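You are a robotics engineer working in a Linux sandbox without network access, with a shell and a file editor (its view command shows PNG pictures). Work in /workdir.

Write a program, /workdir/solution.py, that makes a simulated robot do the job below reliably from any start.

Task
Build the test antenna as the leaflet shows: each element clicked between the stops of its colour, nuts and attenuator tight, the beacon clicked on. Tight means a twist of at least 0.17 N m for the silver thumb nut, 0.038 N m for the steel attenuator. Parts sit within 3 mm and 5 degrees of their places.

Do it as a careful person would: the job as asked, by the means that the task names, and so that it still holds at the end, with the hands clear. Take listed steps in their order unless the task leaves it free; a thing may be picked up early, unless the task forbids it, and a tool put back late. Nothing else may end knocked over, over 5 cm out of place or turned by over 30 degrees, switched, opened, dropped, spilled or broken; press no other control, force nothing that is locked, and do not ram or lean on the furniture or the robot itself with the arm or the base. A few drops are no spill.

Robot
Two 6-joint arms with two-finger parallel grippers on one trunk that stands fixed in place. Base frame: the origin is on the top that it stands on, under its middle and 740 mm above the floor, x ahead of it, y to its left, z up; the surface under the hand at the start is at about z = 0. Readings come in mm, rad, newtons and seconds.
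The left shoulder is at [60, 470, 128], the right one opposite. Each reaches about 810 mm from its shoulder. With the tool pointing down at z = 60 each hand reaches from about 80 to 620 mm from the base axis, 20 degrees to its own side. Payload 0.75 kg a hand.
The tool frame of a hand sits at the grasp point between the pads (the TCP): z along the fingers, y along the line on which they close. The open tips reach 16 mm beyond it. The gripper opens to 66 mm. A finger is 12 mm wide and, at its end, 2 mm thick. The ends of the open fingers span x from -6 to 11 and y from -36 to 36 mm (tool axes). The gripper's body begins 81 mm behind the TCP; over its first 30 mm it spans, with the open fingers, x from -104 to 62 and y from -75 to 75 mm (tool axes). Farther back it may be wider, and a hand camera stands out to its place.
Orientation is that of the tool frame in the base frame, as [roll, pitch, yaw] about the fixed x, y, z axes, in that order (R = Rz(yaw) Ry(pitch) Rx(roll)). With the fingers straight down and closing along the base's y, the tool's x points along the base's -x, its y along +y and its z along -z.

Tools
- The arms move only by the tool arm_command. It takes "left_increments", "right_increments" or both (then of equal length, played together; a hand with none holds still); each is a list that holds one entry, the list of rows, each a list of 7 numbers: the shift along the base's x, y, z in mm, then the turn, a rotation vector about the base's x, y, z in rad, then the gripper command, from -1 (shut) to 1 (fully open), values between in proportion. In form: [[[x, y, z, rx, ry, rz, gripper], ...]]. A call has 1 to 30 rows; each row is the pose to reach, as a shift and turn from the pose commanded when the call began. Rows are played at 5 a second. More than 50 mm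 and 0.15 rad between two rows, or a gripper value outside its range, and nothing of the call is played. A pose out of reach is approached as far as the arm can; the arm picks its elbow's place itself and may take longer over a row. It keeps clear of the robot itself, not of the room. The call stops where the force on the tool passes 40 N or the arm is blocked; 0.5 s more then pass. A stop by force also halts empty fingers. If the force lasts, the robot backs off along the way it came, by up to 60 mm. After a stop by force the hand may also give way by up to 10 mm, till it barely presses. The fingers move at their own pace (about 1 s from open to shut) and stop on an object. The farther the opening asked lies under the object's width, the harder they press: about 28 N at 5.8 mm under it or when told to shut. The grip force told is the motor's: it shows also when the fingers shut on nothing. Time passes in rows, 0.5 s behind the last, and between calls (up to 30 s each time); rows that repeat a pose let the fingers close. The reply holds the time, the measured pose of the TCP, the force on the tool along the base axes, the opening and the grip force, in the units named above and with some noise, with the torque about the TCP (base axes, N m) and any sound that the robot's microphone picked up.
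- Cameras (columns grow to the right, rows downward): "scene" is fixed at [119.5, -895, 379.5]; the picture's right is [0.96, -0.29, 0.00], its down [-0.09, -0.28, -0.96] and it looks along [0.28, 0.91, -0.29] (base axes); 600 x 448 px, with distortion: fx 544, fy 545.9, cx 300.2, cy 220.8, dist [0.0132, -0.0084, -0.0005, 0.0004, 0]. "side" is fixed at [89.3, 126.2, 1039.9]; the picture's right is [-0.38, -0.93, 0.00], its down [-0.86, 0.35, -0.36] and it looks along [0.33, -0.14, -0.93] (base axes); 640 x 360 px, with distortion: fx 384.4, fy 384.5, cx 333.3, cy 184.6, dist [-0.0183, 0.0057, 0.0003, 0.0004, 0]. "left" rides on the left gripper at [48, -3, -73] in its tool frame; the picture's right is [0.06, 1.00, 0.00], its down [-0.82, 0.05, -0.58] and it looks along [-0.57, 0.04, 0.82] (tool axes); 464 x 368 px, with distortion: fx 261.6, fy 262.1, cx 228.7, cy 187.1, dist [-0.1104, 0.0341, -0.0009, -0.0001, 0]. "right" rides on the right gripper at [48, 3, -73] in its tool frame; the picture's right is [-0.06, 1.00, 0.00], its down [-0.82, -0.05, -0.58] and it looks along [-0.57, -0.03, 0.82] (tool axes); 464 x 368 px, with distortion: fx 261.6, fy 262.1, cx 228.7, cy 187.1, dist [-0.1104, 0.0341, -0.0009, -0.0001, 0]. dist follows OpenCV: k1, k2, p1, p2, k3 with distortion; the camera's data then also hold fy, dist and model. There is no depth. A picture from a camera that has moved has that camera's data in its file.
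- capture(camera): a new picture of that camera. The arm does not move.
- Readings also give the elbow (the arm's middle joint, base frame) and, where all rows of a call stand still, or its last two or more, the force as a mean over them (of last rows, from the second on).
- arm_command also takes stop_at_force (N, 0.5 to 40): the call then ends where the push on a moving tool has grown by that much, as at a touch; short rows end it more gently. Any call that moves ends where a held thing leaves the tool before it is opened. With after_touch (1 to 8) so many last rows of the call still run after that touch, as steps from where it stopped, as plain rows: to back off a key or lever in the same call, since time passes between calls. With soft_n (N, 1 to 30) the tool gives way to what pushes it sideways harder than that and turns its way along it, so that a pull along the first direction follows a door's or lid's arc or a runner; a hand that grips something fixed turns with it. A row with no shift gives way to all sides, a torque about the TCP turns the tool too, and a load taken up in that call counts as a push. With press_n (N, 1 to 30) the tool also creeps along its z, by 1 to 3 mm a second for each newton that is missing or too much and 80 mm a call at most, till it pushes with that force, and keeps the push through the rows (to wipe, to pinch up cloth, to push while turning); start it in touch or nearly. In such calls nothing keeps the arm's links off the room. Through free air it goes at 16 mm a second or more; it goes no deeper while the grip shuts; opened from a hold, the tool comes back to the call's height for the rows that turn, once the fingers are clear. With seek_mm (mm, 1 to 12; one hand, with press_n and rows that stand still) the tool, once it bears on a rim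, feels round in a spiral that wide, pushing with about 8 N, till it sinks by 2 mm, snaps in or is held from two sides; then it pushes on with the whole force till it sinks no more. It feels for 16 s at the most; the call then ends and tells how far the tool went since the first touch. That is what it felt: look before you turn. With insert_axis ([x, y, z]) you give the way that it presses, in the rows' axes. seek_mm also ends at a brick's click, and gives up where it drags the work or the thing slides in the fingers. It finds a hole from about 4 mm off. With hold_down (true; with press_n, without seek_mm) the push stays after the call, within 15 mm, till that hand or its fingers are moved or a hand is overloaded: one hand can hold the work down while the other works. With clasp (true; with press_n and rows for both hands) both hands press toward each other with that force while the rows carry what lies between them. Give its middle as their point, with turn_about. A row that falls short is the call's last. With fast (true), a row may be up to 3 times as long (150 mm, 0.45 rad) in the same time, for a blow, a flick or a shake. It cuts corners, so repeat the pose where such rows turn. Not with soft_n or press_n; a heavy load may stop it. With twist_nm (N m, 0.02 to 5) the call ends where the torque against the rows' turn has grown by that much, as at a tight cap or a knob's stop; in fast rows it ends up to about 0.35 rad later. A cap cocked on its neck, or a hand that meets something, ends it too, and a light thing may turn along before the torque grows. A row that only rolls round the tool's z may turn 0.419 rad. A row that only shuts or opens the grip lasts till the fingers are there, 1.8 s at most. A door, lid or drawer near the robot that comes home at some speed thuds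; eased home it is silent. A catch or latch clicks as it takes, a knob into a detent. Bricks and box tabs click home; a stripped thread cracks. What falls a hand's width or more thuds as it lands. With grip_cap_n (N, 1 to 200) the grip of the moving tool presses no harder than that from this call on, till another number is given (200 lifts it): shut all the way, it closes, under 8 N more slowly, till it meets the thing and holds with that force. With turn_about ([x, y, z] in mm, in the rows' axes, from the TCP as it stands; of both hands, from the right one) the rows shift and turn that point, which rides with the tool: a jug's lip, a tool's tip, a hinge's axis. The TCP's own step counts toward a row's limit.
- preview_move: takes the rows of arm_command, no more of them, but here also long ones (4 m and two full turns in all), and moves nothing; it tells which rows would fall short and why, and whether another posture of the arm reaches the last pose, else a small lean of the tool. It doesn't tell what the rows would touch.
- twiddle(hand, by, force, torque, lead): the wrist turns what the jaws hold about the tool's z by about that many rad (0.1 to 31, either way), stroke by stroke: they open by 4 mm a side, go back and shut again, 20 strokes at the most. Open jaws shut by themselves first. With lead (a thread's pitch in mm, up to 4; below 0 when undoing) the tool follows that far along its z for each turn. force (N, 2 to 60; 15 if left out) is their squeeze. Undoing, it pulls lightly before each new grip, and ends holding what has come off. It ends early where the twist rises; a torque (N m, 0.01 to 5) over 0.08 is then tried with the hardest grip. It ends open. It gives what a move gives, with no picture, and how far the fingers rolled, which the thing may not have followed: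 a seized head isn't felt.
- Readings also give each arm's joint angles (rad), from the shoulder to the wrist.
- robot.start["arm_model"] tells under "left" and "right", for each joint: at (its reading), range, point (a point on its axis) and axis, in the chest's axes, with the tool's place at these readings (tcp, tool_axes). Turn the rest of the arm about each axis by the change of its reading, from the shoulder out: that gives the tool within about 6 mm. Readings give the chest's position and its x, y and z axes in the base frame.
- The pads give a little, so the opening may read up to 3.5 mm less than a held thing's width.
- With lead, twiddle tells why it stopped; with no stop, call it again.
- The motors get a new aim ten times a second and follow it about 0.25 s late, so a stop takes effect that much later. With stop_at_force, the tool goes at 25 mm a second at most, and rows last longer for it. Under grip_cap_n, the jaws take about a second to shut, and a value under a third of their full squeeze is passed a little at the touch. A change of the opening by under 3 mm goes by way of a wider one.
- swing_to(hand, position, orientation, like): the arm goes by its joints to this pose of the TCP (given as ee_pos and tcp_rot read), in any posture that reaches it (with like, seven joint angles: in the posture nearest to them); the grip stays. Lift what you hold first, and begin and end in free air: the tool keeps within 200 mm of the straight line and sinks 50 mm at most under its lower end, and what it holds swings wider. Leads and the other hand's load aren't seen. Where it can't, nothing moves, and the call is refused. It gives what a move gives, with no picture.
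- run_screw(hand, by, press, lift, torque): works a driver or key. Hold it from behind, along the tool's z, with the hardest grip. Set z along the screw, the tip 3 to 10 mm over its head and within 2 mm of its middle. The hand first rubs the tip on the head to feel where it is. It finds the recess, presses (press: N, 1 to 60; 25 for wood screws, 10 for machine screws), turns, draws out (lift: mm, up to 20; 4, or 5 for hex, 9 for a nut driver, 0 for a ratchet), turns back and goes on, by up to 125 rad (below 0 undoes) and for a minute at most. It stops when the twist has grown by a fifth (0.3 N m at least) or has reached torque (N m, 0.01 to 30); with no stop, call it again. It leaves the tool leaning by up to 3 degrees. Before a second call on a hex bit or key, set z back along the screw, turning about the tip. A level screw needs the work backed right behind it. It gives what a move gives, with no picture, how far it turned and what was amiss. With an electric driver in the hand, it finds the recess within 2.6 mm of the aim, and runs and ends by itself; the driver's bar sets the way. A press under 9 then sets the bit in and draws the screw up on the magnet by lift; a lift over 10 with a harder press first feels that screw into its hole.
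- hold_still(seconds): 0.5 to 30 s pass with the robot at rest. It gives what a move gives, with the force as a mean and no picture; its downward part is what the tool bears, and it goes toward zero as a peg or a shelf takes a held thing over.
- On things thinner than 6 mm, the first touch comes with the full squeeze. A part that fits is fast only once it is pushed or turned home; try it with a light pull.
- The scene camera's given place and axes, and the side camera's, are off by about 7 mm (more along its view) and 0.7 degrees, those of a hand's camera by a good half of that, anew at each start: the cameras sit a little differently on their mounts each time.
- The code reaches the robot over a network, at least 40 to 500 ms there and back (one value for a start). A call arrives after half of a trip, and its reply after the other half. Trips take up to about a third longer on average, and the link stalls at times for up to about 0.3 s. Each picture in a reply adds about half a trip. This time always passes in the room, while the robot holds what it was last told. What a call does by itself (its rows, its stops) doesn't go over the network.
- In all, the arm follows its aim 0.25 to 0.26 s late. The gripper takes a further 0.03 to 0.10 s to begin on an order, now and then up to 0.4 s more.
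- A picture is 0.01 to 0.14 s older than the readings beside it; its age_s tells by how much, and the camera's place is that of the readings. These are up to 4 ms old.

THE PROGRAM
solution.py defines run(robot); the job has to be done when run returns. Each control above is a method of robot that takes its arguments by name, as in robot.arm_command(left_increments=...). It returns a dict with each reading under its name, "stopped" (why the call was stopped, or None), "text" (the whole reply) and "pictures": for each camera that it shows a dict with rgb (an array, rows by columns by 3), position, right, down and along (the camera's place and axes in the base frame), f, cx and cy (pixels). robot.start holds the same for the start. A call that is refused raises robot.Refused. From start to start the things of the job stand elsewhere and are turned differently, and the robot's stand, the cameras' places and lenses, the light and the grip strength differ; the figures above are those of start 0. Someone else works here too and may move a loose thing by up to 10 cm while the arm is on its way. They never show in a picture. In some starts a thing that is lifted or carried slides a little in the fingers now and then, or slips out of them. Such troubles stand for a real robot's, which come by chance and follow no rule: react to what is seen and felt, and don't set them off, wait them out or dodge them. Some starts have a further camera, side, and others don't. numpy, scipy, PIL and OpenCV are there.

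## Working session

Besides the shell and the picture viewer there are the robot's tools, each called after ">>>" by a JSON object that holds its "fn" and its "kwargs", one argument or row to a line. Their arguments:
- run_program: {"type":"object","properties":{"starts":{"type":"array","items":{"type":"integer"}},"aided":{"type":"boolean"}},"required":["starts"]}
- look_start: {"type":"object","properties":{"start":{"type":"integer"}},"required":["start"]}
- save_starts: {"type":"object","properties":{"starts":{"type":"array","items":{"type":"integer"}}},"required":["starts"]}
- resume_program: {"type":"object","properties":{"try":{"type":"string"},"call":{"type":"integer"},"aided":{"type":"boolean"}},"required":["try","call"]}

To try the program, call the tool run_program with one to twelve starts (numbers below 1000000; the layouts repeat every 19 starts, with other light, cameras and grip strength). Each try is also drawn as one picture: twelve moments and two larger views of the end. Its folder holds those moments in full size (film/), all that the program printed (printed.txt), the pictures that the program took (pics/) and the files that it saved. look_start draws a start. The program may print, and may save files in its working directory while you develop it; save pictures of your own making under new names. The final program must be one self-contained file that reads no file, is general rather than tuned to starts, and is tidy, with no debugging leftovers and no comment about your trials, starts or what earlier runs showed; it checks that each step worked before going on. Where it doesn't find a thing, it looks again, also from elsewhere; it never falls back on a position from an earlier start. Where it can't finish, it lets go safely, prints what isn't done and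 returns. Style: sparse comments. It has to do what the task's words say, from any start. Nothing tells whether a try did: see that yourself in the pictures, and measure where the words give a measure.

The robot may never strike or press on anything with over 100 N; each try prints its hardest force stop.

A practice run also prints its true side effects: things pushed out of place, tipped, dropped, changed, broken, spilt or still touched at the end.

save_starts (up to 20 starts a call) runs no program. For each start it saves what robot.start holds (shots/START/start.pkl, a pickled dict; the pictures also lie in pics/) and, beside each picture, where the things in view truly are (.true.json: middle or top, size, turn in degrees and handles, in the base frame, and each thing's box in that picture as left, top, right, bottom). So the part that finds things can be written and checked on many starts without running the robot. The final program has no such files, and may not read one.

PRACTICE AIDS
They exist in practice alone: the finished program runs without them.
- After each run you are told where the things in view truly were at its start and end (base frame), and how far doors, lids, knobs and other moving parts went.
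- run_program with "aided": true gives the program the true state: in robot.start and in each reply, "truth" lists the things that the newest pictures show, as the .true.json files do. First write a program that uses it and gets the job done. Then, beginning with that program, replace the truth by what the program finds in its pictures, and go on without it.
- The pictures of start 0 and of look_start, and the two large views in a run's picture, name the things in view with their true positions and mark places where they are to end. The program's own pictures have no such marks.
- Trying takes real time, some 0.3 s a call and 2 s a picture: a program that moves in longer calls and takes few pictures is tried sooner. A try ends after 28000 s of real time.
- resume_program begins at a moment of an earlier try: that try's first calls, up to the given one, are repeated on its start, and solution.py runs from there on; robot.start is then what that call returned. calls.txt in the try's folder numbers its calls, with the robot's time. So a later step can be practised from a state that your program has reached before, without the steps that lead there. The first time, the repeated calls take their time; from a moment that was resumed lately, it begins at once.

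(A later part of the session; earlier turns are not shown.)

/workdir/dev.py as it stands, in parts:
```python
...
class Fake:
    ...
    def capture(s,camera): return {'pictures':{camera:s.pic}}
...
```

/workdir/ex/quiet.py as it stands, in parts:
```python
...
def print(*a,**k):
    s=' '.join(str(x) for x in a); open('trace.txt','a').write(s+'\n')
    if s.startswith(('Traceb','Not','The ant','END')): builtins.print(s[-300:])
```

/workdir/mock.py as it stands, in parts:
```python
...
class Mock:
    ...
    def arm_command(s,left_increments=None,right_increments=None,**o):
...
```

View /workdir/mon_062a.png

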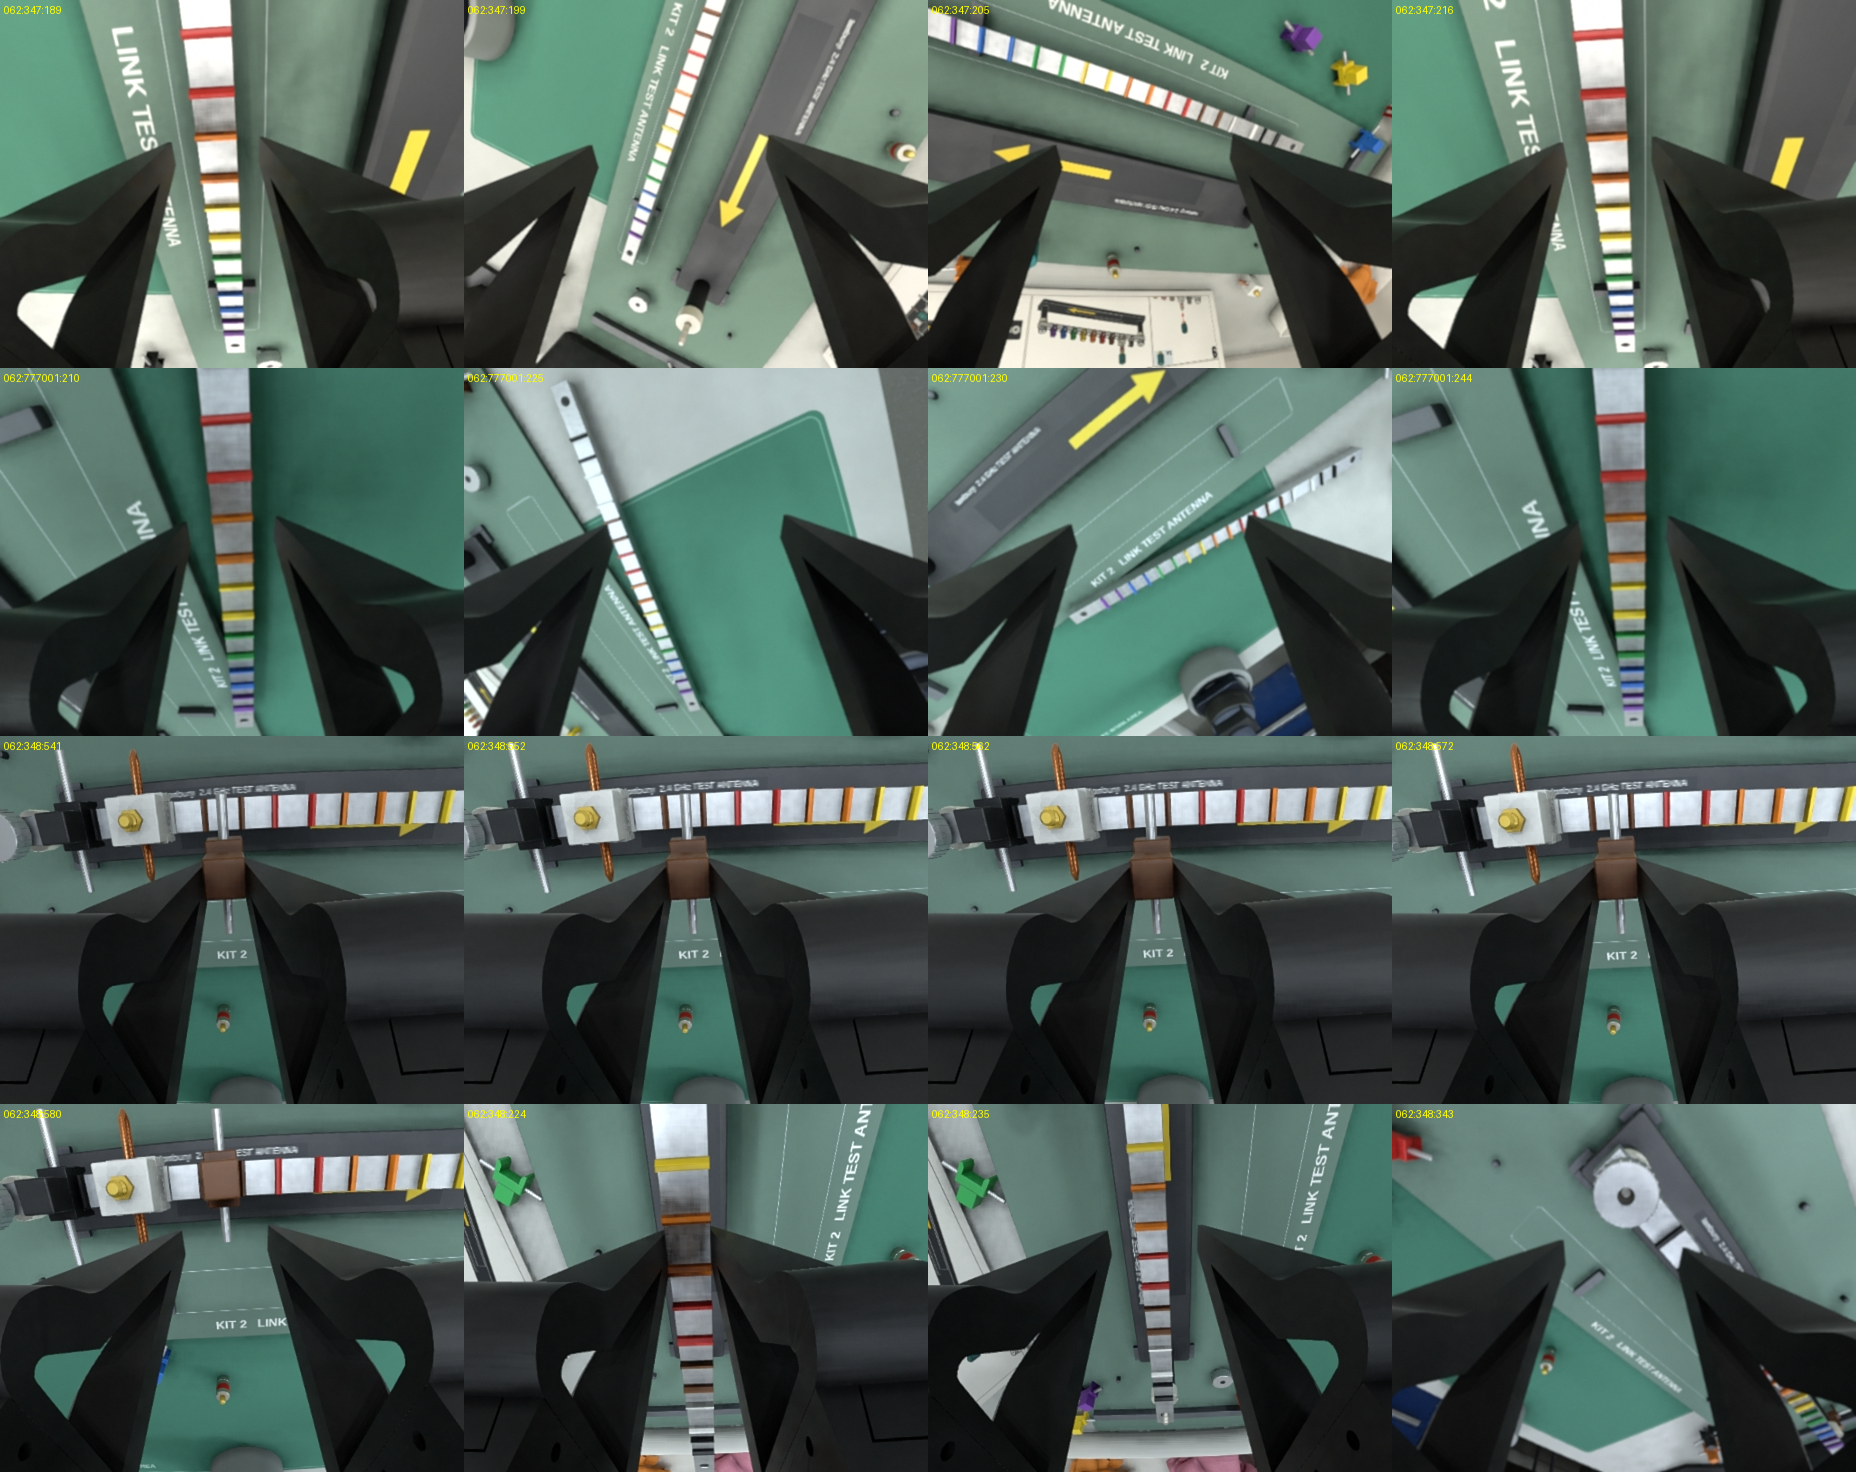

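View /workdir/lastfilm_062.png

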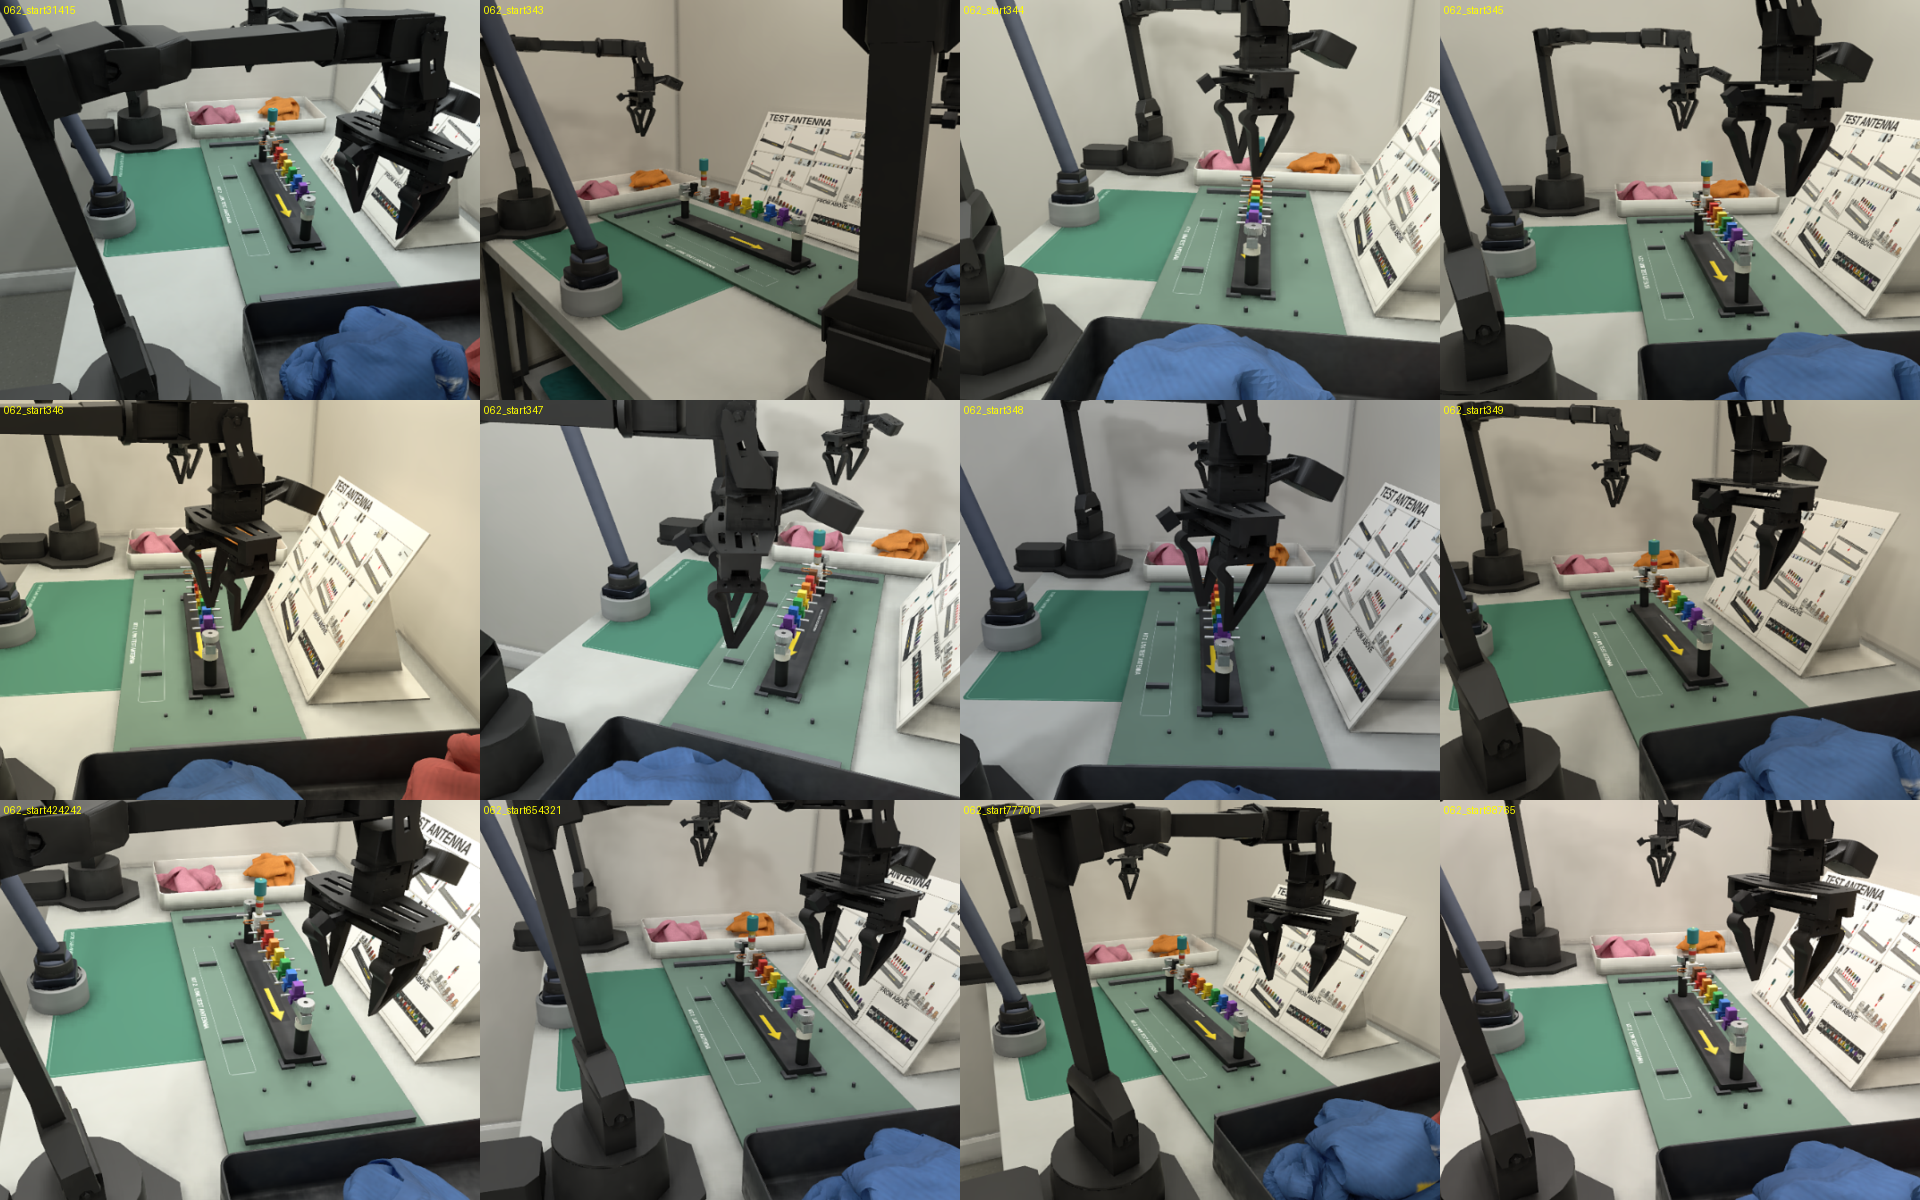

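```bash
cd /workdir && cmp solution.py runs/062_start348/solution.py && cmp solution.py final_060.py && python3 - <<'E'
import glob,os
for run,s,a,b in (('062',348,247,343),('061',331,197,298)):
    d=f'runs/{run}_start{s}'
    pics=sorted(int(os.path.basename(f).split('_')[0]) for f in glob.glob(d+'/pics/*.png') if not os.path.basename(f).startswith('000'))
    L=[l.split() for l in open(d+'/calls.txt')]
    caps=[int(l[0]) for l in L if l[-1]=='capture']
    m=dict(zip(pics,caps)); print(s,len(pics),len(caps),m[a],m[b])
    for l0,l in zip(L,L[1:]):
        if m[b]-16<=int(l[0])<=m[b] or (s==348 and m[a]<=int(l[0])<=m[a]+10): print(' ',l[0],round(float(l[1])-float(l0[1]),1),l[-1])
E
grep -n "twist" solution.py | head; sed -n 492,530p solution.py
```

```text
348 131 131 215 306
  215 0.4 capture
  216 1.9 arm_command
  217 1.0 arm_command
  218 1.1 arm_command
  219 1.8 arm_command
  220 1.3 hold_still
  221 2.9 arm_command
  222 1.6 arm_command
  223 3.1 arm_command
  224 1.0 arm_command
  225 1.1 arm_command
  290 1.8 arm_command
  291 1.9 arm_command
  292 1.6 arm_command
  293 1.7 arm_command
  294 1.0 arm_command
  295 1.1 arm_command
  296 2.0 arm_command
  297 2.9 arm_command
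  298 1.8 arm_command
  299 1.8 arm_command
  300 1.9 arm_command
  301 1.9 arm_command
  302 1.6 arm_command
  303 1.2 arm_command
  304 1.4 arm_command
  305 1.6 arm_command
  306 0.4 capture
331 123 123 168 262
  246 2.7 arm_command
  247 1.8 arm_command
  248 1.7 arm_command
  249 1.7 arm_command
  250 1.8 arm_command
  251 1.8 arm_command
  252 1.7 arm_command
  253 1.7 arm_command
  254 1.8 arm_command
  255 1.7 arm_command
  256 1.7 arm_command
  257 1.8 arm_command
  258 1.5 arm_command
  259 1.1 arm_command
  260 1.7 arm_command
  261 1.5 arm_command
  262 0.3 capture
527:        self.twist = -R[:, 2] @ reply[self.name + "_moment"]
1487:# Per screwed part: the turn (rad) that runs it home, the fingertips' height and grip for that, and the final twist.
1488:Thread = namedtuple("Thread", "pitch turn height grip twist")
1669:        stop = self.turn(arm, part, min(WOUND + arm.side * roll, part.slack - 1), pace, press, twist_nm=0.11)
1674:        """One hard stroke in small steps, until three readings in a row, or fewer high ones, show the twist."""
1675:        arm, twist, proof = place.arm, THREADS[part.kind].twist, 0
1678:        while proof < 3 * twist and (proof or arm.side * (roll - arm.q[5]) < 1) and not sunk(arm, part):
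1681:            proof = proof + arm.twist if arm.twist > twist and not sunk(arm, part) else 0
1683:            print(f"The {part.name} is tight at {arm.twist:.2f} N m.")
    """Kinematics, calibrated from the hand's pictures, and moves that allow for the joints' friction.

    cal holds the offsets of the joints, of the camera on its mount, and of the arm's foot on the bench."""

    def __init__(self, robot, name):
        self.robot, self.name = robot, name
        self.side = 1 if name == "left" else -1
        self.shoulder = np.add(robot.start["arm_model"][name]["point"][1], robot.start["chest position"])
        self.heard, self.clicks, self.pops = "", 0, []
        self.read(robot.start)
        picture = robot.start["pictures"][name]
        axes = np.c_[picture["right"], picture["down"], picture["along"]]
        self.given_mount = step(unstep(inv(self.chain(self.q)[2]) @ pose(picture["position"], axes)))
        self.adopt(np.zeros(18))
        self.info = np.diag(np.r_[np.array([1, 1, 1, 3, 3, 3]) * DEG, [5] * 3, [0.5 * DEG] * 3,
                                  40, 200, 5, [0.5 * DEG] * 2, 3 * DEG] ** -2)
        self.white = np.full(3, 185.0)
        self.trim = np.zeros(12)
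        self.doubt = np.diag(np.tile(JITTER, 3) ** 2 / 4)
        self.restart(8.0)
        self.opening = OPEN
        self.held, self.grasp, self.hold, self.parked = None, None, None, False

    def adopt(self, cal):
        self.cal = cal
        self.mount = self.given_mount @ step(cal[6:12])
        self.foot = pose(self.shoulder) @ step(cal[12:]) @ pose(-self.shoulder)
        behind = (SIDE_WALL - 70 - at(self.foot, self.shoulder)[1]) / UPPER[2]
        self.lowest = np.where(SHOULDER, np.clip(-behind, -0.7, -0.18), LOWEST)

    def read(self, reply):
        self.reply = reply
        R = Rotation.from_euler("xyz", reply[self.name + "_tcp_rot"]).as_matrix()
        self.q = self.angles(pose(reply[self.name + "_ee_pos"], R))
        self.gap = reply[self.name + "_finger_gap"]
        self.twist = -R[:, 2] @ reply[self.name + "_moment"]
        self.listen(reply)

    def listen(self, reply):
```

```bash
cd /workdir && cat > solution.py <<'E'
import numpy as np
from scipy.spatial.transform import Rotation


def run(robot):
    def show(tag, r):
        R = Rotation.from_euler("xyz", r["left_tcp_rot"]).as_matrix()
        print(tag, "roll %.1f" % np.degrees(r["left_joint angles"][-1]), "twist %.2f" % (-R[:, 2] @ r["left_moment"]),
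              "gap", r["left_finger_gap"], "z %.1f" % r["left_ee_pos"][2], r["stopped"] or "")
        return R[:, 2]
    z = show("as left", robot.start)
    g = 2 * (robot.start["left_finger_gap"] + 11) / 66 - 1
    go = lambda rows: robot.arm_command(left_increments=[[[0, 0, 0, *(z * a).tolist(), v] for a, v in rows]])
    show("open", go([(0, g)] * 3))
    show("back", go([(-0.14 * k, g) for k in range(1, 7)]))
    for _ in range(2):
        z = show("free", go([(0.05, g), (0.1, g)]))
    show("shut", go([(0, -1)] * 4))
    for _ in range(8):
        show("turn", go([(0.035, -1), (0.07, -1)]))
    go([(0, g)] * 3)
    robot.arm_command(left_increments=[[[0, 0, 15 * k, 0, 0, 0, g] for k in range(1, 4)]])
    robot.capture(camera="left")
E
```

```text
(no output)
```

>>> {"fn": "resume_program", "kwargs": {
  "try": "062_start348",
  "call": 301
}}

```text
start 348: the program ran to its end; ended at 645 s after 16 calls; force stops 1, the hardest at 40 N; side effects: none; picture: runs/063_start348/film.png
truly, at the start (base frame, mm): aluminium boom middle [273.0, -60.0, 24.0], turned -90.0 degrees; black post middle [383.0, 188.0, 31.0], turned 33.0 degrees; cream bush middle [490.0, 73.0, 12.0], turned 86.0 degrees; black post middle [159.0, -71.0, 23.0], turned 126.0 degrees; cream bush middle [139.0, -25.0, 6.0], turned 15.0 degrees; silver thumb nut middle [295.0, 176.0, 15.0], turned -90.0 degrees; silver thumb nut middle [295.0, -296.0, 15.0], turned -90.0 degrees; black reflector middle [207.0, -269.0, 16.0], turned 108.0 degrees; white dipole middle [199.0, 240.0, 20.0], turned -26.0 degrees; brown director middle [375.0, -333.0, 24.0], turned -89.0 degrees; red director middle [258.0, 231.0, 24.0], turned 26.0 degrees; orange director middle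 [184.0, -320.0, 16.0], turned 94.0 degrees; yellow director middle [501.0, 275.0, 16.0], turned 93.0 degrees; green director middle [507.0, -65.0, 7.0], turned -140.0 degrees; blue director middle [200.0, 82.0, 16.0], turned -116.0 degrees; purple director middle [466.0, 194.0, 24.0], turned 123.0 degrees
truly, at the end (base frame, mm): aluminium boom middle [365.0, -61.0, 89.0], turned -90.0 degrees; black post middle [366.0, 116.0, 45.0], turned -73.0 degrees; cream bush middle [366.0, 116.0, 74.0], turned 131.0 degrees; black post middle [365.0, -236.0, 45.0], turned -142.0 degrees; cream bush middle [366.0, -236.0, 74.0], turned -47.0 degrees; silver thumb nut middle [365.0, 116.0, 102.0], turned 151.0 degrees; silver thumb nut middle [295.0, -296.0, 15.0], turned -90.0 degrees; black reflector middle [207.0, -269.0, 16.0], turned 108.0 degrees; white dipole middle [199.0, 240.0, 20.0], turned -26.0 degrees; brown director middle [375.0, -333.0, 24.0], turned -89.0 degrees; red director middle [258.0, 231.0, 24.0], turned 26.0 degrees; orange director middle [184.0, -320.0, 16.0], turned 94.0 degrees; yellow director middle [501.0, 275.0, 16.0], turned 93.0 degrees; green director middle [507.0, -65.0, 7.0], turned -132.0 degrees; blue director middle [200.0, 82.0, 16.0], turned -116.0 degrees; purple director middle [466.0, 194.0, 24.0], turned 123.0 degrees
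as left roll -55.5 twist 0.23 gap 23.9 z 115.9 
open roll -56.2 twist 0.01 gap 34.8 z 113.4 
back roll -8.4 twist 0.01 gap 34.8 z 113.0 
free roll -13.8 twist -0.00 gap 34.8 z 112.7 
free roll -19.5 twist 0.02 gap 34.8 z 112.4 
shut roll -19.5 twist -0.06 gap 23.7 z 112.3 
turn roll -23.2 twist 0.07 gap 23.0 z 112.3 
turn roll -27.3 twist 0.03 gap 22.6 z 112.2 
turn roll -30.7 twist 0.18 gap 22.3 z 112.2 
turn roll -34.1 twist 0.33 gap 22.3 z 112.2 
turn roll -37.9 twist 0.41 gap 22.3 z 112.2 
turn roll -41.8 twist 0.42 gap 22.3 z 112.2 
turn roll -45.8 twist 0.49 gap 22.4 z 112.2 
turn roll -49.7 twist 0.48 gap 22.6 z 112.2
```

>>> {"fn": "resume_program", "kwargs": {
  "try": "061_start331",
  "call": 257
}}

```text
start 331: the program ran to its end; ended at 495 s after 16 calls; force stops 0; side effects: none; picture: runs/064_start331/film.png
truly, at the start (base frame, mm): aluminium boom middle [273.0, 40.0, 24.0], turned -90.0 degrees; black post middle [306.0, 98.0, 31.0], turned -174.0 degrees; cream bush middle [369.0, 400.0, 14.0], turned -16.0 degrees; black post middle [235.0, -238.0, 31.0], turned -72.0 degrees; cream bush middle [163.0, -291.0, 6.0], turned -170.0 degrees; silver thumb nut middle [293.0, 292.0, 15.0], turned 25.0 degrees; silver thumb nut middle [279.0, -180.0, 15.0], turned 126.0 degrees; black reflector middle [404.0, -218.0, 24.0], turned -20.0 degrees; white dipole middle [521.0, 324.0, 20.0], turned -16.0 degrees; brown director middle [530.0, -286.0, 16.0], turned -141.0 degrees; red director middle [209.0, 141.0, 16.0], turned 76.0 degrees; orange director middle [433.0, -78.0, 24.0], turned -26.0 degrees; yellow director middle [198.0, 191.0, 16.0], turned 71.0 degrees; green director middle [177.0, -148.0, 16.0],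 turned -45.0 degrees; blue director middle [510.0, 192.0, 7.0], turned -174.0 degrees; purple director middle [413.0, 330.0, 24.0], turned 121.0 degrees
truly, at the end (base frame, mm): aluminium boom middle [364.0, 41.0, 89.0], turned -90.0 degrees; black post middle [364.0, 217.0, 45.0], turned -159.0 degrees; cream bush middle [365.0, 216.0, 74.0], turned 24.0 degrees; black post middle [365.0, -135.0, 45.0], turned 154.0 degrees; cream bush middle [365.0, -136.0, 74.0], turned -66.0 degrees; silver thumb nut middle [364.0, 216.0, 102.0], turned -57.0 degrees; silver thumb nut middle [279.0, -180.0, 15.0], turned 126.0 degrees; black reflector middle [404.0, -218.0, 24.0], turned -20.0 degrees; white dipole middle [521.0, 324.0, 20.0], turned -16.0 degrees; brown director middle [530.0, -286.0, 16.0], turned -141.0 degrees; red director middle [209.0, 141.0, 16.0], turned 76.0 degrees; orange director middle [433.0, -78.0, 24.0], turned -26.0 degrees; yellow director middle [198.0, 191.0, 16.0], turned 71.0 degrees; green director middle [177.0, -148.0, 16.0], turned -45.0 degrees; blue director middle [510.0, 192.0, 7.0], turned -174.0 degrees; purple director middle [413.0, 330.0, 24.0], turned 121.0 degrees
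as left roll -124.4 twist 0.27 gap 23.1 z 113.7 
open roll -124.7 twist -0.03 gap 34.2 z 113.8 
back roll -77.9 twist -0.02 gap 34.2 z 112.2 
free roll -82.8 twist 0.02 gap 34.2 z 110.7 
free roll -88.8 twist 0.09 gap 34.2 z 110.6 
shut roll -89.3 twist -0.02 gap 24.1 z 110.5 
turn roll -92.6 twist 0.09 gap 23.7 z 110.4 
turn roll -96.8 twist 0.09 gap 23.7 z 110.4 
turn roll -100.7 twist 0.12 gap 23.7 z 110.4 
turn roll -104.1 twist 0.19 gap 23.7 z 110.2 
turn roll -107.5 twist 0.41 gap 23.7 z 110.2 
turn roll -112.2 twist 0.23 gap 23.4 z 110.5 
turn roll -116.2 twist 0.21 gap 22.8 z 110.6 
turn roll -120.3 twist 0.12 gap 22.4 z 110.5
```

```bash
cd /workdir && cp solution.py probe_nut.py && cp final_060.py solution.py && cmp solution.py runs/062_start348/solution.py && echo restored
```

```text
restored
```

```bash
cd /workdir && cat tw.py && python3 tw.py 059 | cut -c1-260 | head -80; grep -n '"nut"' solution.py | cut -c1-200; grep -n "note(" src/70_skills.py | cut -c1-220; cat shots/0/*side*.true.json 2>/dev/null | head -c 700; ls shots/0 shots/0/pics
```

```text
import sys,glob,re,numpy as np
for run in sys.argv[1:]:
  for d in sorted(glob.glob(f'runs/{run}_*')):
    L=open(d+'/trace.txt').read().split('\n'); S=[];kind=None
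    for l in L:
        m=re.match(r'\d+ t\d+ carry (nut|attenuator) True (\w)',l)
        if m: S.append((m.group(1)[0]+m.group(2),[])); last=99
        m=re.match(r'\s+\d+ turn (\S+) \w+ (\S+) .* M(\S+) q(\S+) g (\S+)',l)
        if m:
            s=float(m.group(1))
            if last-s<0.35 and s<1.6: S[-1][1].append(-float(m.group(3)))
            last=s
    print(d[-3:],' | '.join(k+' '+' '.join('%d'%round(100*x) for x in v[-19:]) for k,v in S))
307 nl 9 10 17 20 29 35 | nr 5 9 8 14 27 32 | al 11 18
308 nl 2 7 14 23 23 | nr 4 8 7 7 13 18 26 30 | al 12 14
309 nl 4 5 5 4 10 16 14 25 24 | nr 6 3 9 7 8 14 24 28 | al 5 6 12 15
310 nl 0 3 7 7 10 4 10 18 20 20 9 -1 23 36 | nr 6 2 4 4 6 3 16 13 21 32 | al 7 10 12
312 nl 0 1 3 4 8 2 7 9 8 2 9 18 24 31 | nr 4 2 6 4 5 4 5 4 3 7 11 2 -6 10 17 20 31 39 | al 6 8 10 16
313 nl 2 -6 5 4 7 6 7 7 13 16 9 0 -3 19 6 5 10 26 32 | nr 4 1 4 4 9 12 13 14 21 1 30 32 | al 5 7 6 12 14
314 nl 1 5 5 4 3 8 5 5 7 9 12 8 2 14 26 32 | nr 4 5 8 18 22 26 31 | al 10 16
315 nl 3 7 12 15 22 31 | nr 5 6 7 5 6 6 7 2 9 8 18 22 28 30 | al 10 11
321 nl 5 5 2 4 6 7 3 10 5 8 11 16 10 -1 14 29 35 | nr 4 10 2 6 5 8 13 20 27 34 | ar 2 1 9 21
322 nl 6 5 1 7 4 9 6 2 8 9 12 11 18 26 28 | nr 0 3 -1 6 6 8 9 16 22 20 4 -9 19 33 43 | ar 1 2 8 11
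325 nl 4 6 8 14 18 26 35 | nr 6 7 5 4 5 2 2 3 3 7 8 13 13 13 24 30 | ar 10 9 14 22
330 nl 4 8 15 24 35 | nr 6 6 12 13 24 31 | al 8 9 13 15
281:    S["nut"] = [(drum(12.3, 3.7, 14, 28), "metal"), (drum(7, 0, 3.7, 12), "metal"), (drum(3.2, -0.1, 14.1, 12), "hole")]
841:ROUND = ("post", "bush", "nut", "attenuator", "beacon")
843:DISCS = ("bush", "nut")
844:PALE_OR_DARK = ("post", "bush", "nut", "black", "white")
845:TELLTALE = {"white": ("gold", "copper"), "post": ("black",), "bush": ("cream",), "nut": ("metal",),
1075:        nuts = np.clip(sum(tint < 0.05 for tint, _ in discs), len(discs) - kinds.count("bush"), kinds.count("nut"))
1077:            kind, (guess, _, T) = "nut" if rank < nuts else "bush", found[i]
1085:SCREWS, REVERSIBLE = ("nut", "attenuator"), ("post", "bush")
1087:SIDES = {"post": [(0, 33, 19.8, 35), (0, 18, 19.8, -1)], "bush": [(0, 3, 24, 35)], "nut": [(0, 4, 24.6, 0)],
1154:    return [*pair("post", BASE_TOP), *pair("bush", 68), boom, *pair("nut", 95), *elements, attenuator,
1489:THREADS = {"nut": Thread(1.0, 38.5, 5.2, 5, 0.22), "attenuator": Thread(0.5, 24.1, 16.5, 1, 0.085)}
30:        note("sight", view, part.shape, T, part.T, score)
47:        note("hold", view, shape, T, T0, score)
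62:        note("grip", arm, tool)
94:        note("down", arm, tool)
111:        note("aim", view, shape, T, T0, score)
120:        note("lower %.0f" % height, arm, seat)
129:        note("stir %.0f" % height, arm, seat)
144:            note("bear %d" % press, arm, seat)
160:        note("bear %d" % press, arm, seat)
178:        note("centred", arm, tool)
186:        note("turn %.1f %s" % (part.slack, bool(stop)), arm, pose((*part.T[:2, 3], part.goal()[2, 3] + 16), DOWN))
257:            note("over", arm, seat)
282:        note("confirm", views[0], part.shape, T, goal, score)
shots/0:
pics
start.pkl

shots/0/pics:
000_left.json
000_left.png
000_left.true.json
000_right.json
000_right.png
000_right.true.json
000_scene.json
000_scene.png
000_scene.true.json
000_side.json
000_side.png
000_side.true.json
```

```bash
cd /workdir && cat > solution.py <<'E'
import numpy as np
from scipy.spatial.transform import Rotation


def run(robot):
    def show(tag, r, pic=True):
        R = Rotation.from_euler("xyz", r["left_tcp_rot"]).as_matrix()
        nut = ""
        if pic:
            truth = robot.capture(camera="left").get("truth")
            if tag == "as left":
                print(str(truth)[:600])
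            things = truth if isinstance(truth, list) else truth.get("things", truth)
            nut = [{k: v for k, v in t.items() if "turn" in k or "yaw" in k} for t in things if "nut" in str(t)]
        print(tag, "roll %.1f" % np.degrees(r["left_joint angles"][-1]), "twist %.2f" % (-R[:, 2] @ r["left_moment"]),
              "gap", r["left_finger_gap"], "pos", r["left_ee_pos"], "F", r["left_contact_force"], nut, r["stopped"] or "")
        return R[:, 2]
    z = show("as left", robot.start)
    g = 2 * (robot.start["left_finger_gap"] + 11) / 66 - 1
    go = lambda rows, up=0: robot.arm_command(left_increments=[[[0, 0, up, *(z * a).tolist(), v] for a, v in rows]])
    for _ in range(8):
        show("turn", go([(0.035, -1), (0.07, -1)]))
    show("open", go([(0, g)] * 3))
    show("back", go([(-0.14 * k, g) for k in range(1, 12)], 4))
    z = show("shut", go([(0, -1)] * 4))
    for _ in range(8):
        show("turn", go([(0.035, -1), (0.07, -1)]))
    for _ in range(14):
        show("undo", go([(-0.05, -1), (-0.1, -1)]))
    for _ in range(14):
        show("turn", go([(0.05, -1), (0.1, -1)]))
E
```

```text
(no output)
```

>>> {"fn": "resume_program", "kwargs": {
  "try": "061_start331",
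  "call": 257,
  "aided": true
}}

```text
start 331: the program ran to its end; ended at 549 s after 95 calls; force stops 0; side effects: yg nut is still touched; picture: runs/065_start331/film.png
truly, at the start (base frame, mm): aluminium boom middle [273.0, 40.0, 24.0], turned -90.0 degrees; black post middle [306.0, 98.0, 31.0], turned -174.0 degrees; cream bush middle [369.0, 400.0, 14.0], turned -16.0 degrees; black post middle [235.0, -238.0, 31.0], turned -72.0 degrees; cream bush middle [163.0, -291.0, 6.0], turned -170.0 degrees; silver thumb nut middle [293.0, 292.0, 15.0], turned 25.0 degrees; silver thumb nut middle [279.0, -180.0, 15.0], turned 126.0 degrees; black reflector middle [404.0, -218.0, 24.0], turned -20.0 degrees; white dipole middle [521.0, 324.0, 20.0], turned -16.0 degrees; brown director middle [530.0, -286.0, 16.0], turned -141.0 degrees; red director middle [209.0, 141.0, 16.0], turned 76.0 degrees; orange director middle [433.0, -78.0, 24.0], turned -26.0 degrees; yellow director middle [198.0, 191.0, 16.0], turned 71.0 degrees; green director middle [177.0, -148.0, 16.0], turned -45.0 degrees; blue director middle [510.0, 192.0, 7.0], turned -174.0 degrees; purple director middle [413.0, 330.0, 24.0], turned 121.0 degrees
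truly, at the end (base frame, mm): aluminium boom middle [363.0, 40.0, 90.0], turned -90.0 degrees; black post middle [364.0, 216.0, 45.0], turned -159.0 degrees; cream bush middle [365.0, 216.0, 74.0], turned 24.0 degrees; black post middle [365.0, -136.0, 45.0], turned 154.0 degrees; cream bush middle [364.0, -137.0, 74.0], turned -66.0 degrees; silver thumb nut middle [364.0, 216.0, 102.0], turned -33.0 degrees; silver thumb nut middle [279.0, -180.0, 15.0], turned 126.0 degrees; black reflector middle [404.0, -218.0, 24.0], turned -20.0 degrees; white dipole middle [521.0, 324.0, 20.0], turned -16.0 degrees; brown director middle [530.0, -286.0, 16.0], turned -141.0 degrees; red director middle [209.0, 141.0, 16.0], turned 76.0 degrees; orange director middle [433.0, -78.0, 24.0], turned -26.0 degrees; yellow director middle [198.0, 191.0, 16.0], turned 71.0 degrees; green director middle [177.0, -148.0, 16.0], turned -45.0 degrees; blue director middle [510.0, 192.0, 7.0], turned -174.0 degrees; purple director middle [413.0, 330.0, 24.0], turned 121.0 degrees
st -0.11 gap 22.7 pos [365.2, 215.8, 112.4] F [-3.8, 4.9, 10.4] [{'yaw': -12.0}, {'yaw': 126.0}] 
undo roll -56.3 twist -0.12 gap 22.7 pos [364.8, 215.9, 112.4] F [-3.7, 5.4, 11.3] [{'yaw': -5.0}, {'yaw': 126.0}] 
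undo roll -50.7 twist -0.11 gap 22.7 pos [364.5, 216.0, 112.5] F [-3.5, 4.4, 10.4] [{'yaw': 0.0}, {'yaw': 126.0}] 
undo roll -44.8 twist -0.11 gap 22.7 pos [364.0, 216.0, 112.5] F [-3.6, 4.3, 10.4] [{'yaw': 6.0}, {'yaw': 126.0}] 
undo roll -38.7 twist -0.07 gap 22.6 pos [363.3, 215.9, 112.5] F [-7.9, 8.2, 1.6] [{'yaw': 12.0}, {'yaw': 126.0}] 
undo roll -33.4 twist -0.12 gap 22.6 pos [363.1, 215.8, 112.4] F [-6.0, 5.7, 9.1] [{'yaw': 17.0}, {'yaw': 126.0}] 
undo roll -27.6 twist -0.09 gap 22.6 pos [362.9, 215.7, 112.6] F [-8.1, 6.5, 4.1] [{'yaw': 23.0}, {'yaw': 126.0}] 
undo roll -21.4 twist -0.10 gap 22.6 pos [362.5, 215.4, 112.6] F [-7.4, 9.0, 3.8] [{'yaw': 29.0}, {'yaw': 126.0}] 
turn roll -26.4 twist 0.03 gap 22.6 pos [362.9, 215.5, 112.6] F [-7.3, 6.0, 1.7] [{'yaw': 24.0}, {'yaw': 126.0}] 
turn roll -32.2 twist 0.01 gap 22.6 pos [363.4, 215.7, 112.6] F [-6.7, 3.4, 5.8] [{'yaw': 18.0}, {'yaw': 126.0}] 
turn roll -37.6 twist 0.05 gap 22.4 pos [363.7, 215.5, 112.5] F [-5.3, 5.1, 0.9] [{'yaw': 13.0}, {'yaw': 126.0}] 
turn roll -43.5 twist 0.07 gap 22.4 pos [364.2, 215.6, 112.5] F [-4.5, 6.1, 1.9] [{'yaw': 7.0}, {'yaw': 126.0}] 
turn roll -48.9 twist 0.08 gap 22.4 pos [364.8, 215.8, 112.5] F [-3.4, 4.4, 0.9] [{'yaw': 2.0}, {'yaw': 126.0}] 
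turn roll -55.3 twist 0.05 gap 22.7 pos [365.4, 215.6, 112.5] F [-4.9, 5.1, 0.2] [{'yaw': -5.0}, {'yaw': 126.0}] 
turn roll -60.8 twist 0.06 gap 22.6 pos [365.8, 215.5, 112.4] F [0.4, 2.5, 2.3] [{'yaw': -10.0}, {'yaw': 126.0}] 
turn roll -66.8 twist 0.05 gap 22.4 pos [366.5, 215.6, 112.5] F [-0.3, 2.5, 0.9] [{'yaw': -15.0}, {'yaw': 126.0}] 
turn roll -72.5 twist 0.07 gap 21.7 pos [367.5, 216.2, 112.3] F [1.0, 2.1, 2.9] [{'yaw': -15.0}, {'yaw': 126.0}] 
turn roll -78.0 twist 0.11 gap 21.2 pos [368.2, 216.8, 112.5] F [3.2, 0.9, 1.0] [{'yaw': -18.0}, {'yaw': 126.0}] 
turn roll -83.7 twist 0.14 gap 21.2 pos [368.7, 216.4, 112.5] F [3.7, 0.3, 2.4] [{'yaw': -23.0}, {'yaw': 126.0}] 
turn roll -88.9 twist 0.18 gap 21.1 pos [369.2, 216.3, 112.4] F [1.8, 2.5, 0.4] [{'yaw': -27.0}, {'yaw': 126.0}] 
turn roll -94.9 twist 0.23 gap 21.1 pos [369.4, 216.0, 112.6] F [0.4, 3.7, 0.1] [{'yaw': -31.0}, {'yaw': 126.0}] 
turn roll -100.7 twist 0.22 gap 20.4 pos [369.6, 215.9, 112.8] F [4.0, 0.6, 0.6] [{'yaw': -33.0}, {'yaw': 126.0}]
```

```bash
cd /workdir && cp solution.py probe_nut2.py && cp final_060.py solution.py && echo restored
```

```text
restored
```

```bash
cd /workdir && sed "s/, {'yaw': 126.0}//" runs/065_start331/printed.txt | cut -c1-650 | head -36
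```

```text
[{'name': 'aluminium boom', 'centre': [364.0, 41.0, 89.0], 'size': [380.0, 15.0, 19.0], 'yaw': -90.0, 'tilt': 0, 'foot_top_z': [80.0, 99.0]}, {'name': 'black post', 'centre': [364.0, 217.0, 45.0], 'size': [20.0, 20.0, 46.0], 'yaw': -159.0, 'tilt': 0, 'foot_top_z': [22.0, 68.0]}, {'name': 'cream bush', 'centre': [365.0, 216.0, 74.0], 'size': [24.0, 24.0, 12.0], 'yaw': 24.0, 'tilt': 0, 'foot_top_z': [68.0, 80.0]}, {'name': 'black post', 'centre': [365.0, -135.0, 45.0], 'size': [20.0, 20.0, 46.0], 'yaw': 154.0, 'tilt': 0, 'foot_top_z': [22.0, 68.0]}, {'name': 'cream bush', 'centre': [365.0, -136.
as left roll -124.4 twist 0.27 gap 23.1 pos [366.7, 212.4, 113.7] F [-0.6, 1.6, 4.7] [{'yaw': -40.0}] 
turn roll -129.2 twist 0.09 gap 22.7 pos [367.5, 212.1, 113.7] F [2.0, -0.2, 3.7] [{'yaw': -40.0}] 
turn roll -131.8 twist 0.35 gap 22.7 pos [367.8, 211.9, 113.7] F [2.2, -1.0, 5.3] [{'yaw': -41.0}] 
turn roll -135.9 twist 0.37 gap 22.7 pos [367.9, 211.6, 113.6] F [-0.4, 1.6, 3.3] [{'yaw': -45.0}] 
turn roll -140.1 twist 0.26 gap 22.6 pos [368.2, 211.2, 113.4] F [5.0, -3.5, 4.2] [{'yaw': -47.0}] 
turn roll -145.0 twist 0.07 gap 21.9 pos [368.3, 210.7, 113.6] F [6.0, -4.1, 2.4] [{'yaw': -48.0}] 
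turn roll -148.5 twist 0.16 gap 21.5 pos [368.9, 210.1, 113.4] F [5.7, -4.8, 3.6] [{'yaw': -48.0}] 
turn roll -152.8 twist 0.25 gap 21.7 pos [369.0, 209.7, 113.6] F [2.1, -2.8, -0.2] [{'yaw': -48.0}] 
turn roll -156.1 twist 0.35 gap 21.4 pos [368.7, 209.2, 113.7] F [5.9, -5.7, 6.6] [{'yaw': -48.0}] 
open roll -156.3 twist -0.00 gap 34.6 pos [369.5, 209.5, 113.8] F [0.8, -0.2, 0.4] [{'yaw': -48.0}] 
back roll -70.0 twist -0.02 gap 34.6 pos [365.9, 211.8, 113.5] F [-0.8, -0.1, 1.1] [{'yaw': -48.0}] 
shut roll -69.8 twist -0.09 gap 22.7 pos [364.5, 212.5, 112.9] F [-4.0, 2.6, 3.2] [{'yaw': -48.0}] 
turn roll -72.7 twist 0.16 gap 22.3 pos [364.1, 212.2, 112.7] F [-4.9, 2.5, -0.3] [{'yaw': -48.0}] 
turn roll -76.0 twist 0.23 gap 22.3 pos [363.8, 211.9, 112.7] F [-2.5, 0.2, 3.0] [{'yaw': -48.0}] 
turn roll -80.1 twist 0.32 gap 22.6 pos [364.0, 212.2, 112.6] F [-3.1, 1.1, 4.3] [{'yaw': -49.0}] 
turn roll -84.0 twist 0.28 gap 23.0 pos [364.5, 212.7, 112.7] F [-3.5, 3.7, 1.1] [{'yaw': -49.0}] 
turn roll -88.8 twist 0.24 gap 23.4 pos [364.8, 213.4, 112.4] F [-4.3, 2.3, 0.4] [{'yaw': -49.0}] 
turn roll -92.8 twist 0.21 gap 23.6 pos [365.5, 213.9, 112.5] F [-0.7, 0.7, -0.4] [{'yaw': -50.0}] 
turn roll -96.5 twist 0.27 gap 23.2 pos [366.5, 214.0, 112.5] F [-1.1, 2.7, 0.2] [{'yaw': -50.0}] 
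turn roll -101.0 twist 0.16 gap 22.8 pos [367.4, 214.3, 112.5] F [1.2, 1.8, 0.1] [{'yaw': -50.0}] 
undo roll -97.7 twist -0.32 gap 22.8 pos [367.5, 214.5, 112.4] F [-0.7, 2.5, 2.8] [{'yaw': -46.0}] 
undo roll -91.8 twist -0.34 gap 22.8 pos [367.2, 214.8, 112.4] F [-0.5, 4.6, 6.0] [{'yaw': -41.0}] 
undo roll -85.7 twist -0.24 gap 22.8 pos [366.7, 215.2, 112.4] F [-0.6, 3.5, 6.4] [{'yaw': -35.0}] 
undo roll -79.6 twist -0.16 gap 22.8 pos [366.3, 215.5, 112.4] F [-0.5, 4.2, 5.7] [{'yaw': -29.0}] 
undo roll -73.8 twist -0.15 gap 22.8 pos [365.8, 215.6, 112.4] F [-4.5, 5.8, 0.0] [{'yaw': -23.0}] 
undo roll -67.8 twist -0.18 gap 22.8 pos [365.4, 215.8, 112.3] F [2.0, 1.9, 12.9] [{'yaw': -17.0}] 
undo roll -62.4 twist -0.11 gap 22.7 pos [365.2, 215.8, 112.4] F [-3.8, 4.9, 10.4] [{'yaw': -12.0}] 
undo roll -56.3 twist -0.12 gap 22.7 pos [364.8, 215.9, 112.4] F [-3.7, 5.4, 11.3] [{'yaw': -5.0}] 
undo roll -50.7 twist -0.11 gap 22.7 pos [364.5, 216.0, 112.5] F [-3.5, 4.4, 10.4] [{'yaw': 0.0}] 
undo roll -44.8 twist -0.11 gap 22.7 pos [364.0, 216.0, 112.5] F [-3.6, 4.3, 10.4] [{'yaw': 6.0}] 
undo roll -38.7 twist -0.07 gap 22.6 pos [363.3, 215.9, 112.5] F [-7.9, 8.2, 1.6] [{'yaw': 12.0}] 
undo roll -33.4 twist -0.12 gap 22.6 pos [363.1, 215.8, 112.4] F [-6.0, 5.7, 9.1] [{'yaw': 17.0}] 
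undo roll -27.6 twist -0.09 gap 22.6 pos [362.9, 215.7, 112.6] F [-8.1, 6.5, 4.1] [{'yaw': 23.0}] 
undo roll -21.4 twist -0.10 gap 22.6 pos [362.5, 215.4, 112.6] F [-7.4, 9.0, 3.8] [{'yaw': 29.0}] 
turn roll -26.4 twist 0.03 gap 22.6 pos [362.9, 215.5, 112.6] F [-7.3, 6.0, 1.7] [{'yaw': 24.0}] 
```

```bash
cd /workdir && python3 - <<'E'
import glob,os
for run,s in (('062',343),('062',348),('062',424242),('062',346)):
    d=f'runs/{run}_start{s}'
    P=sorted((int(os.path.basename(f).split('_')[0]),os.path.basename(f).split('_')[1][0]) for f in glob.glob(d+'/pics/*.png') if not os.path.basename(f).startswith('000'))
    L=[l.split() for l in open(d+'/calls.txt')]
    caps=[int(l[0]) for l in L if l[-1]=='capture']
    print(s,[(c,p[1]) for c,p in zip(caps,P)][-9:])
    c=caps[-5]
    print('  ',' '.join('%s:%.1f'%(l[0],float(l[1])-float(l0[1])) for l0,l in zip(L,L[1:]) if c-42<=int(l[0])<=c))
E
grep -n '"attenuator"' solution.py | cut -c1-220
```

```text
343 [(738, 'l'), (804, 'l'), (813, 'l'), (815, 'l'), (832, 'l'), (834, 'l'), (836, 'l'), (846, 'l'), (856, 'l')]
   790:0.9 791:0.8 792:2.1 793:2.1 794:1.2 795:1.4 796:0.9 797:0.9 798:0.9 799:1.9 800:5.3 801:1.5 802:1.9 803:3.2 804:0.1 805:1.5 806:1.1 807:0.9 808:1.5 809:0.9 810:2.6 811:1.6 812:1.7 813:0.2 814:2.0 815:0.1 816:1.4 817:1.1 818:1.5 819:0.9 820:2.6 821:2.7 822:1.7 823:1.7 824:1.7 825:1.7 826:1.7 827:1.7 828:1.5 829:1.0 830:1.9 831:1.5 832:0.2
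348 [(728, 'r'), (732, 'l'), (734, 'l'), (740, 'l'), (823, 'l'), (827, 'r'), (829, 'r'), (836, 'r'), (843, 'r')]
   781:1.6 782:3.5 783:1.0 784:1.1 785:1.0 786:1.1 787:1.0 788:1.1 789:1.0 790:1.1 791:2.7 792:5.5 793:5.1 794:1.6 795:3.4 796:1.1 797:1.1 798:1.0 799:1.1 800:2.7 801:3.7 802:1.4 803:1.3 804:1.8 805:1.1 806:1.0 807:1.1 808:1.0 809:1.0 810:1.1 811:1.0 812:1.1 813:1.1 814:3.0 815:2.8 816:1.9 817:1.8 818:1.9 819:1.6 820:1.3 821:1.6 822:1.7 823:0.3
424242 [(643, 'l'), (701, 'l'), (715, 'l'), (717, 'l'), (731, 'l'), (735, 'r'), (737, 'r'), (743, 'r'), (750, 'r')]
   689:0.9 690:1.0 691:1.0 692:0.9 693:1.0 694:1.0 695:1.9 696:9.4 697:3.9 698:1.6 699:2.0 700:2.8 701:0.3 702:1.6 703:1.3 704:1.0 705:1.0 706:1.7 707:1.0 708:2.8 709:2.7 710:2.8 711:2.8 712:2.7 713:1.6 714:1.6 715:0.3 716:1.9 717:0.3 718:1.5 719:1.3 720:1.8 721:1.0 722:2.7 723:2.7 724:1.8 725:2.0 726:1.8 727:1.5 728:1.2 729:1.6 730:1.6 731:0.2
346 [(711, 'l'), (728, 'l'), (742, 'l'), (744, 'l'), (817, 'l'), (821, 'r'), (823, 'r'), (831, 'r'), (837, 'r')]
   775:1.0 776:1.1 777:2.2 778:7.8 779:4.9 780:1.6 781:3.5 782:1.0 783:1.1 784:1.0 785:2.1 786:8.1 787:4.8 788:1.7 789:3.4 790:1.1 791:1.0 792:2.1 793:5.3 794:1.6 795:1.8 796:1.8 797:1.1 798:1.0 799:1.3 800:1.0 801:1.1 802:1.0 803:1.1 804:1.0 805:1.1 806:1.1 807:2.2 808:2.8 809:1.9 810:1.9 811:1.9 812:1.9 813:1.6 814:1.3 815:1.4 816:1.7 817:0.3
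282:    S["attenuator"] = [(drum(6.8, 0, 25.7), "steel"), (drum(6.9, 13.5, 20.9), "red"), (drum(2.7, 25.7, 34, 12), "gold")]
283:    S[PAIR] = S["white"] + [(solid + SOCKET, material) for solid, material in S["attenuator"]]
841:ROUND = ("post", "bush", "nut", "attenuator", "beacon")
846:            "attenuator": ("red", "gold"), "beacon": ("teal",), PAIR: ("red", "gold", "copper")}
1085:SCREWS, REVERSIBLE = ("nut", "attenuator"), ("post", "bush")
1088:         "boom": [(0, 2, 15, 24), (180, 2, 15, 24)], "attenuator": [(0, 10, 13.6, 0)], "beacon": [(0, 19, 21.4, 35)],
1153:    attenuator = Part("attenuator", elements[0], pose(SOCKET), 7)
1489:THREADS = {"nut": Thread(1.0, 38.5, 5.2, 5, 0.22), "attenuator": Thread(0.5, 24.1, 16.5, 1, 0.085)}
```

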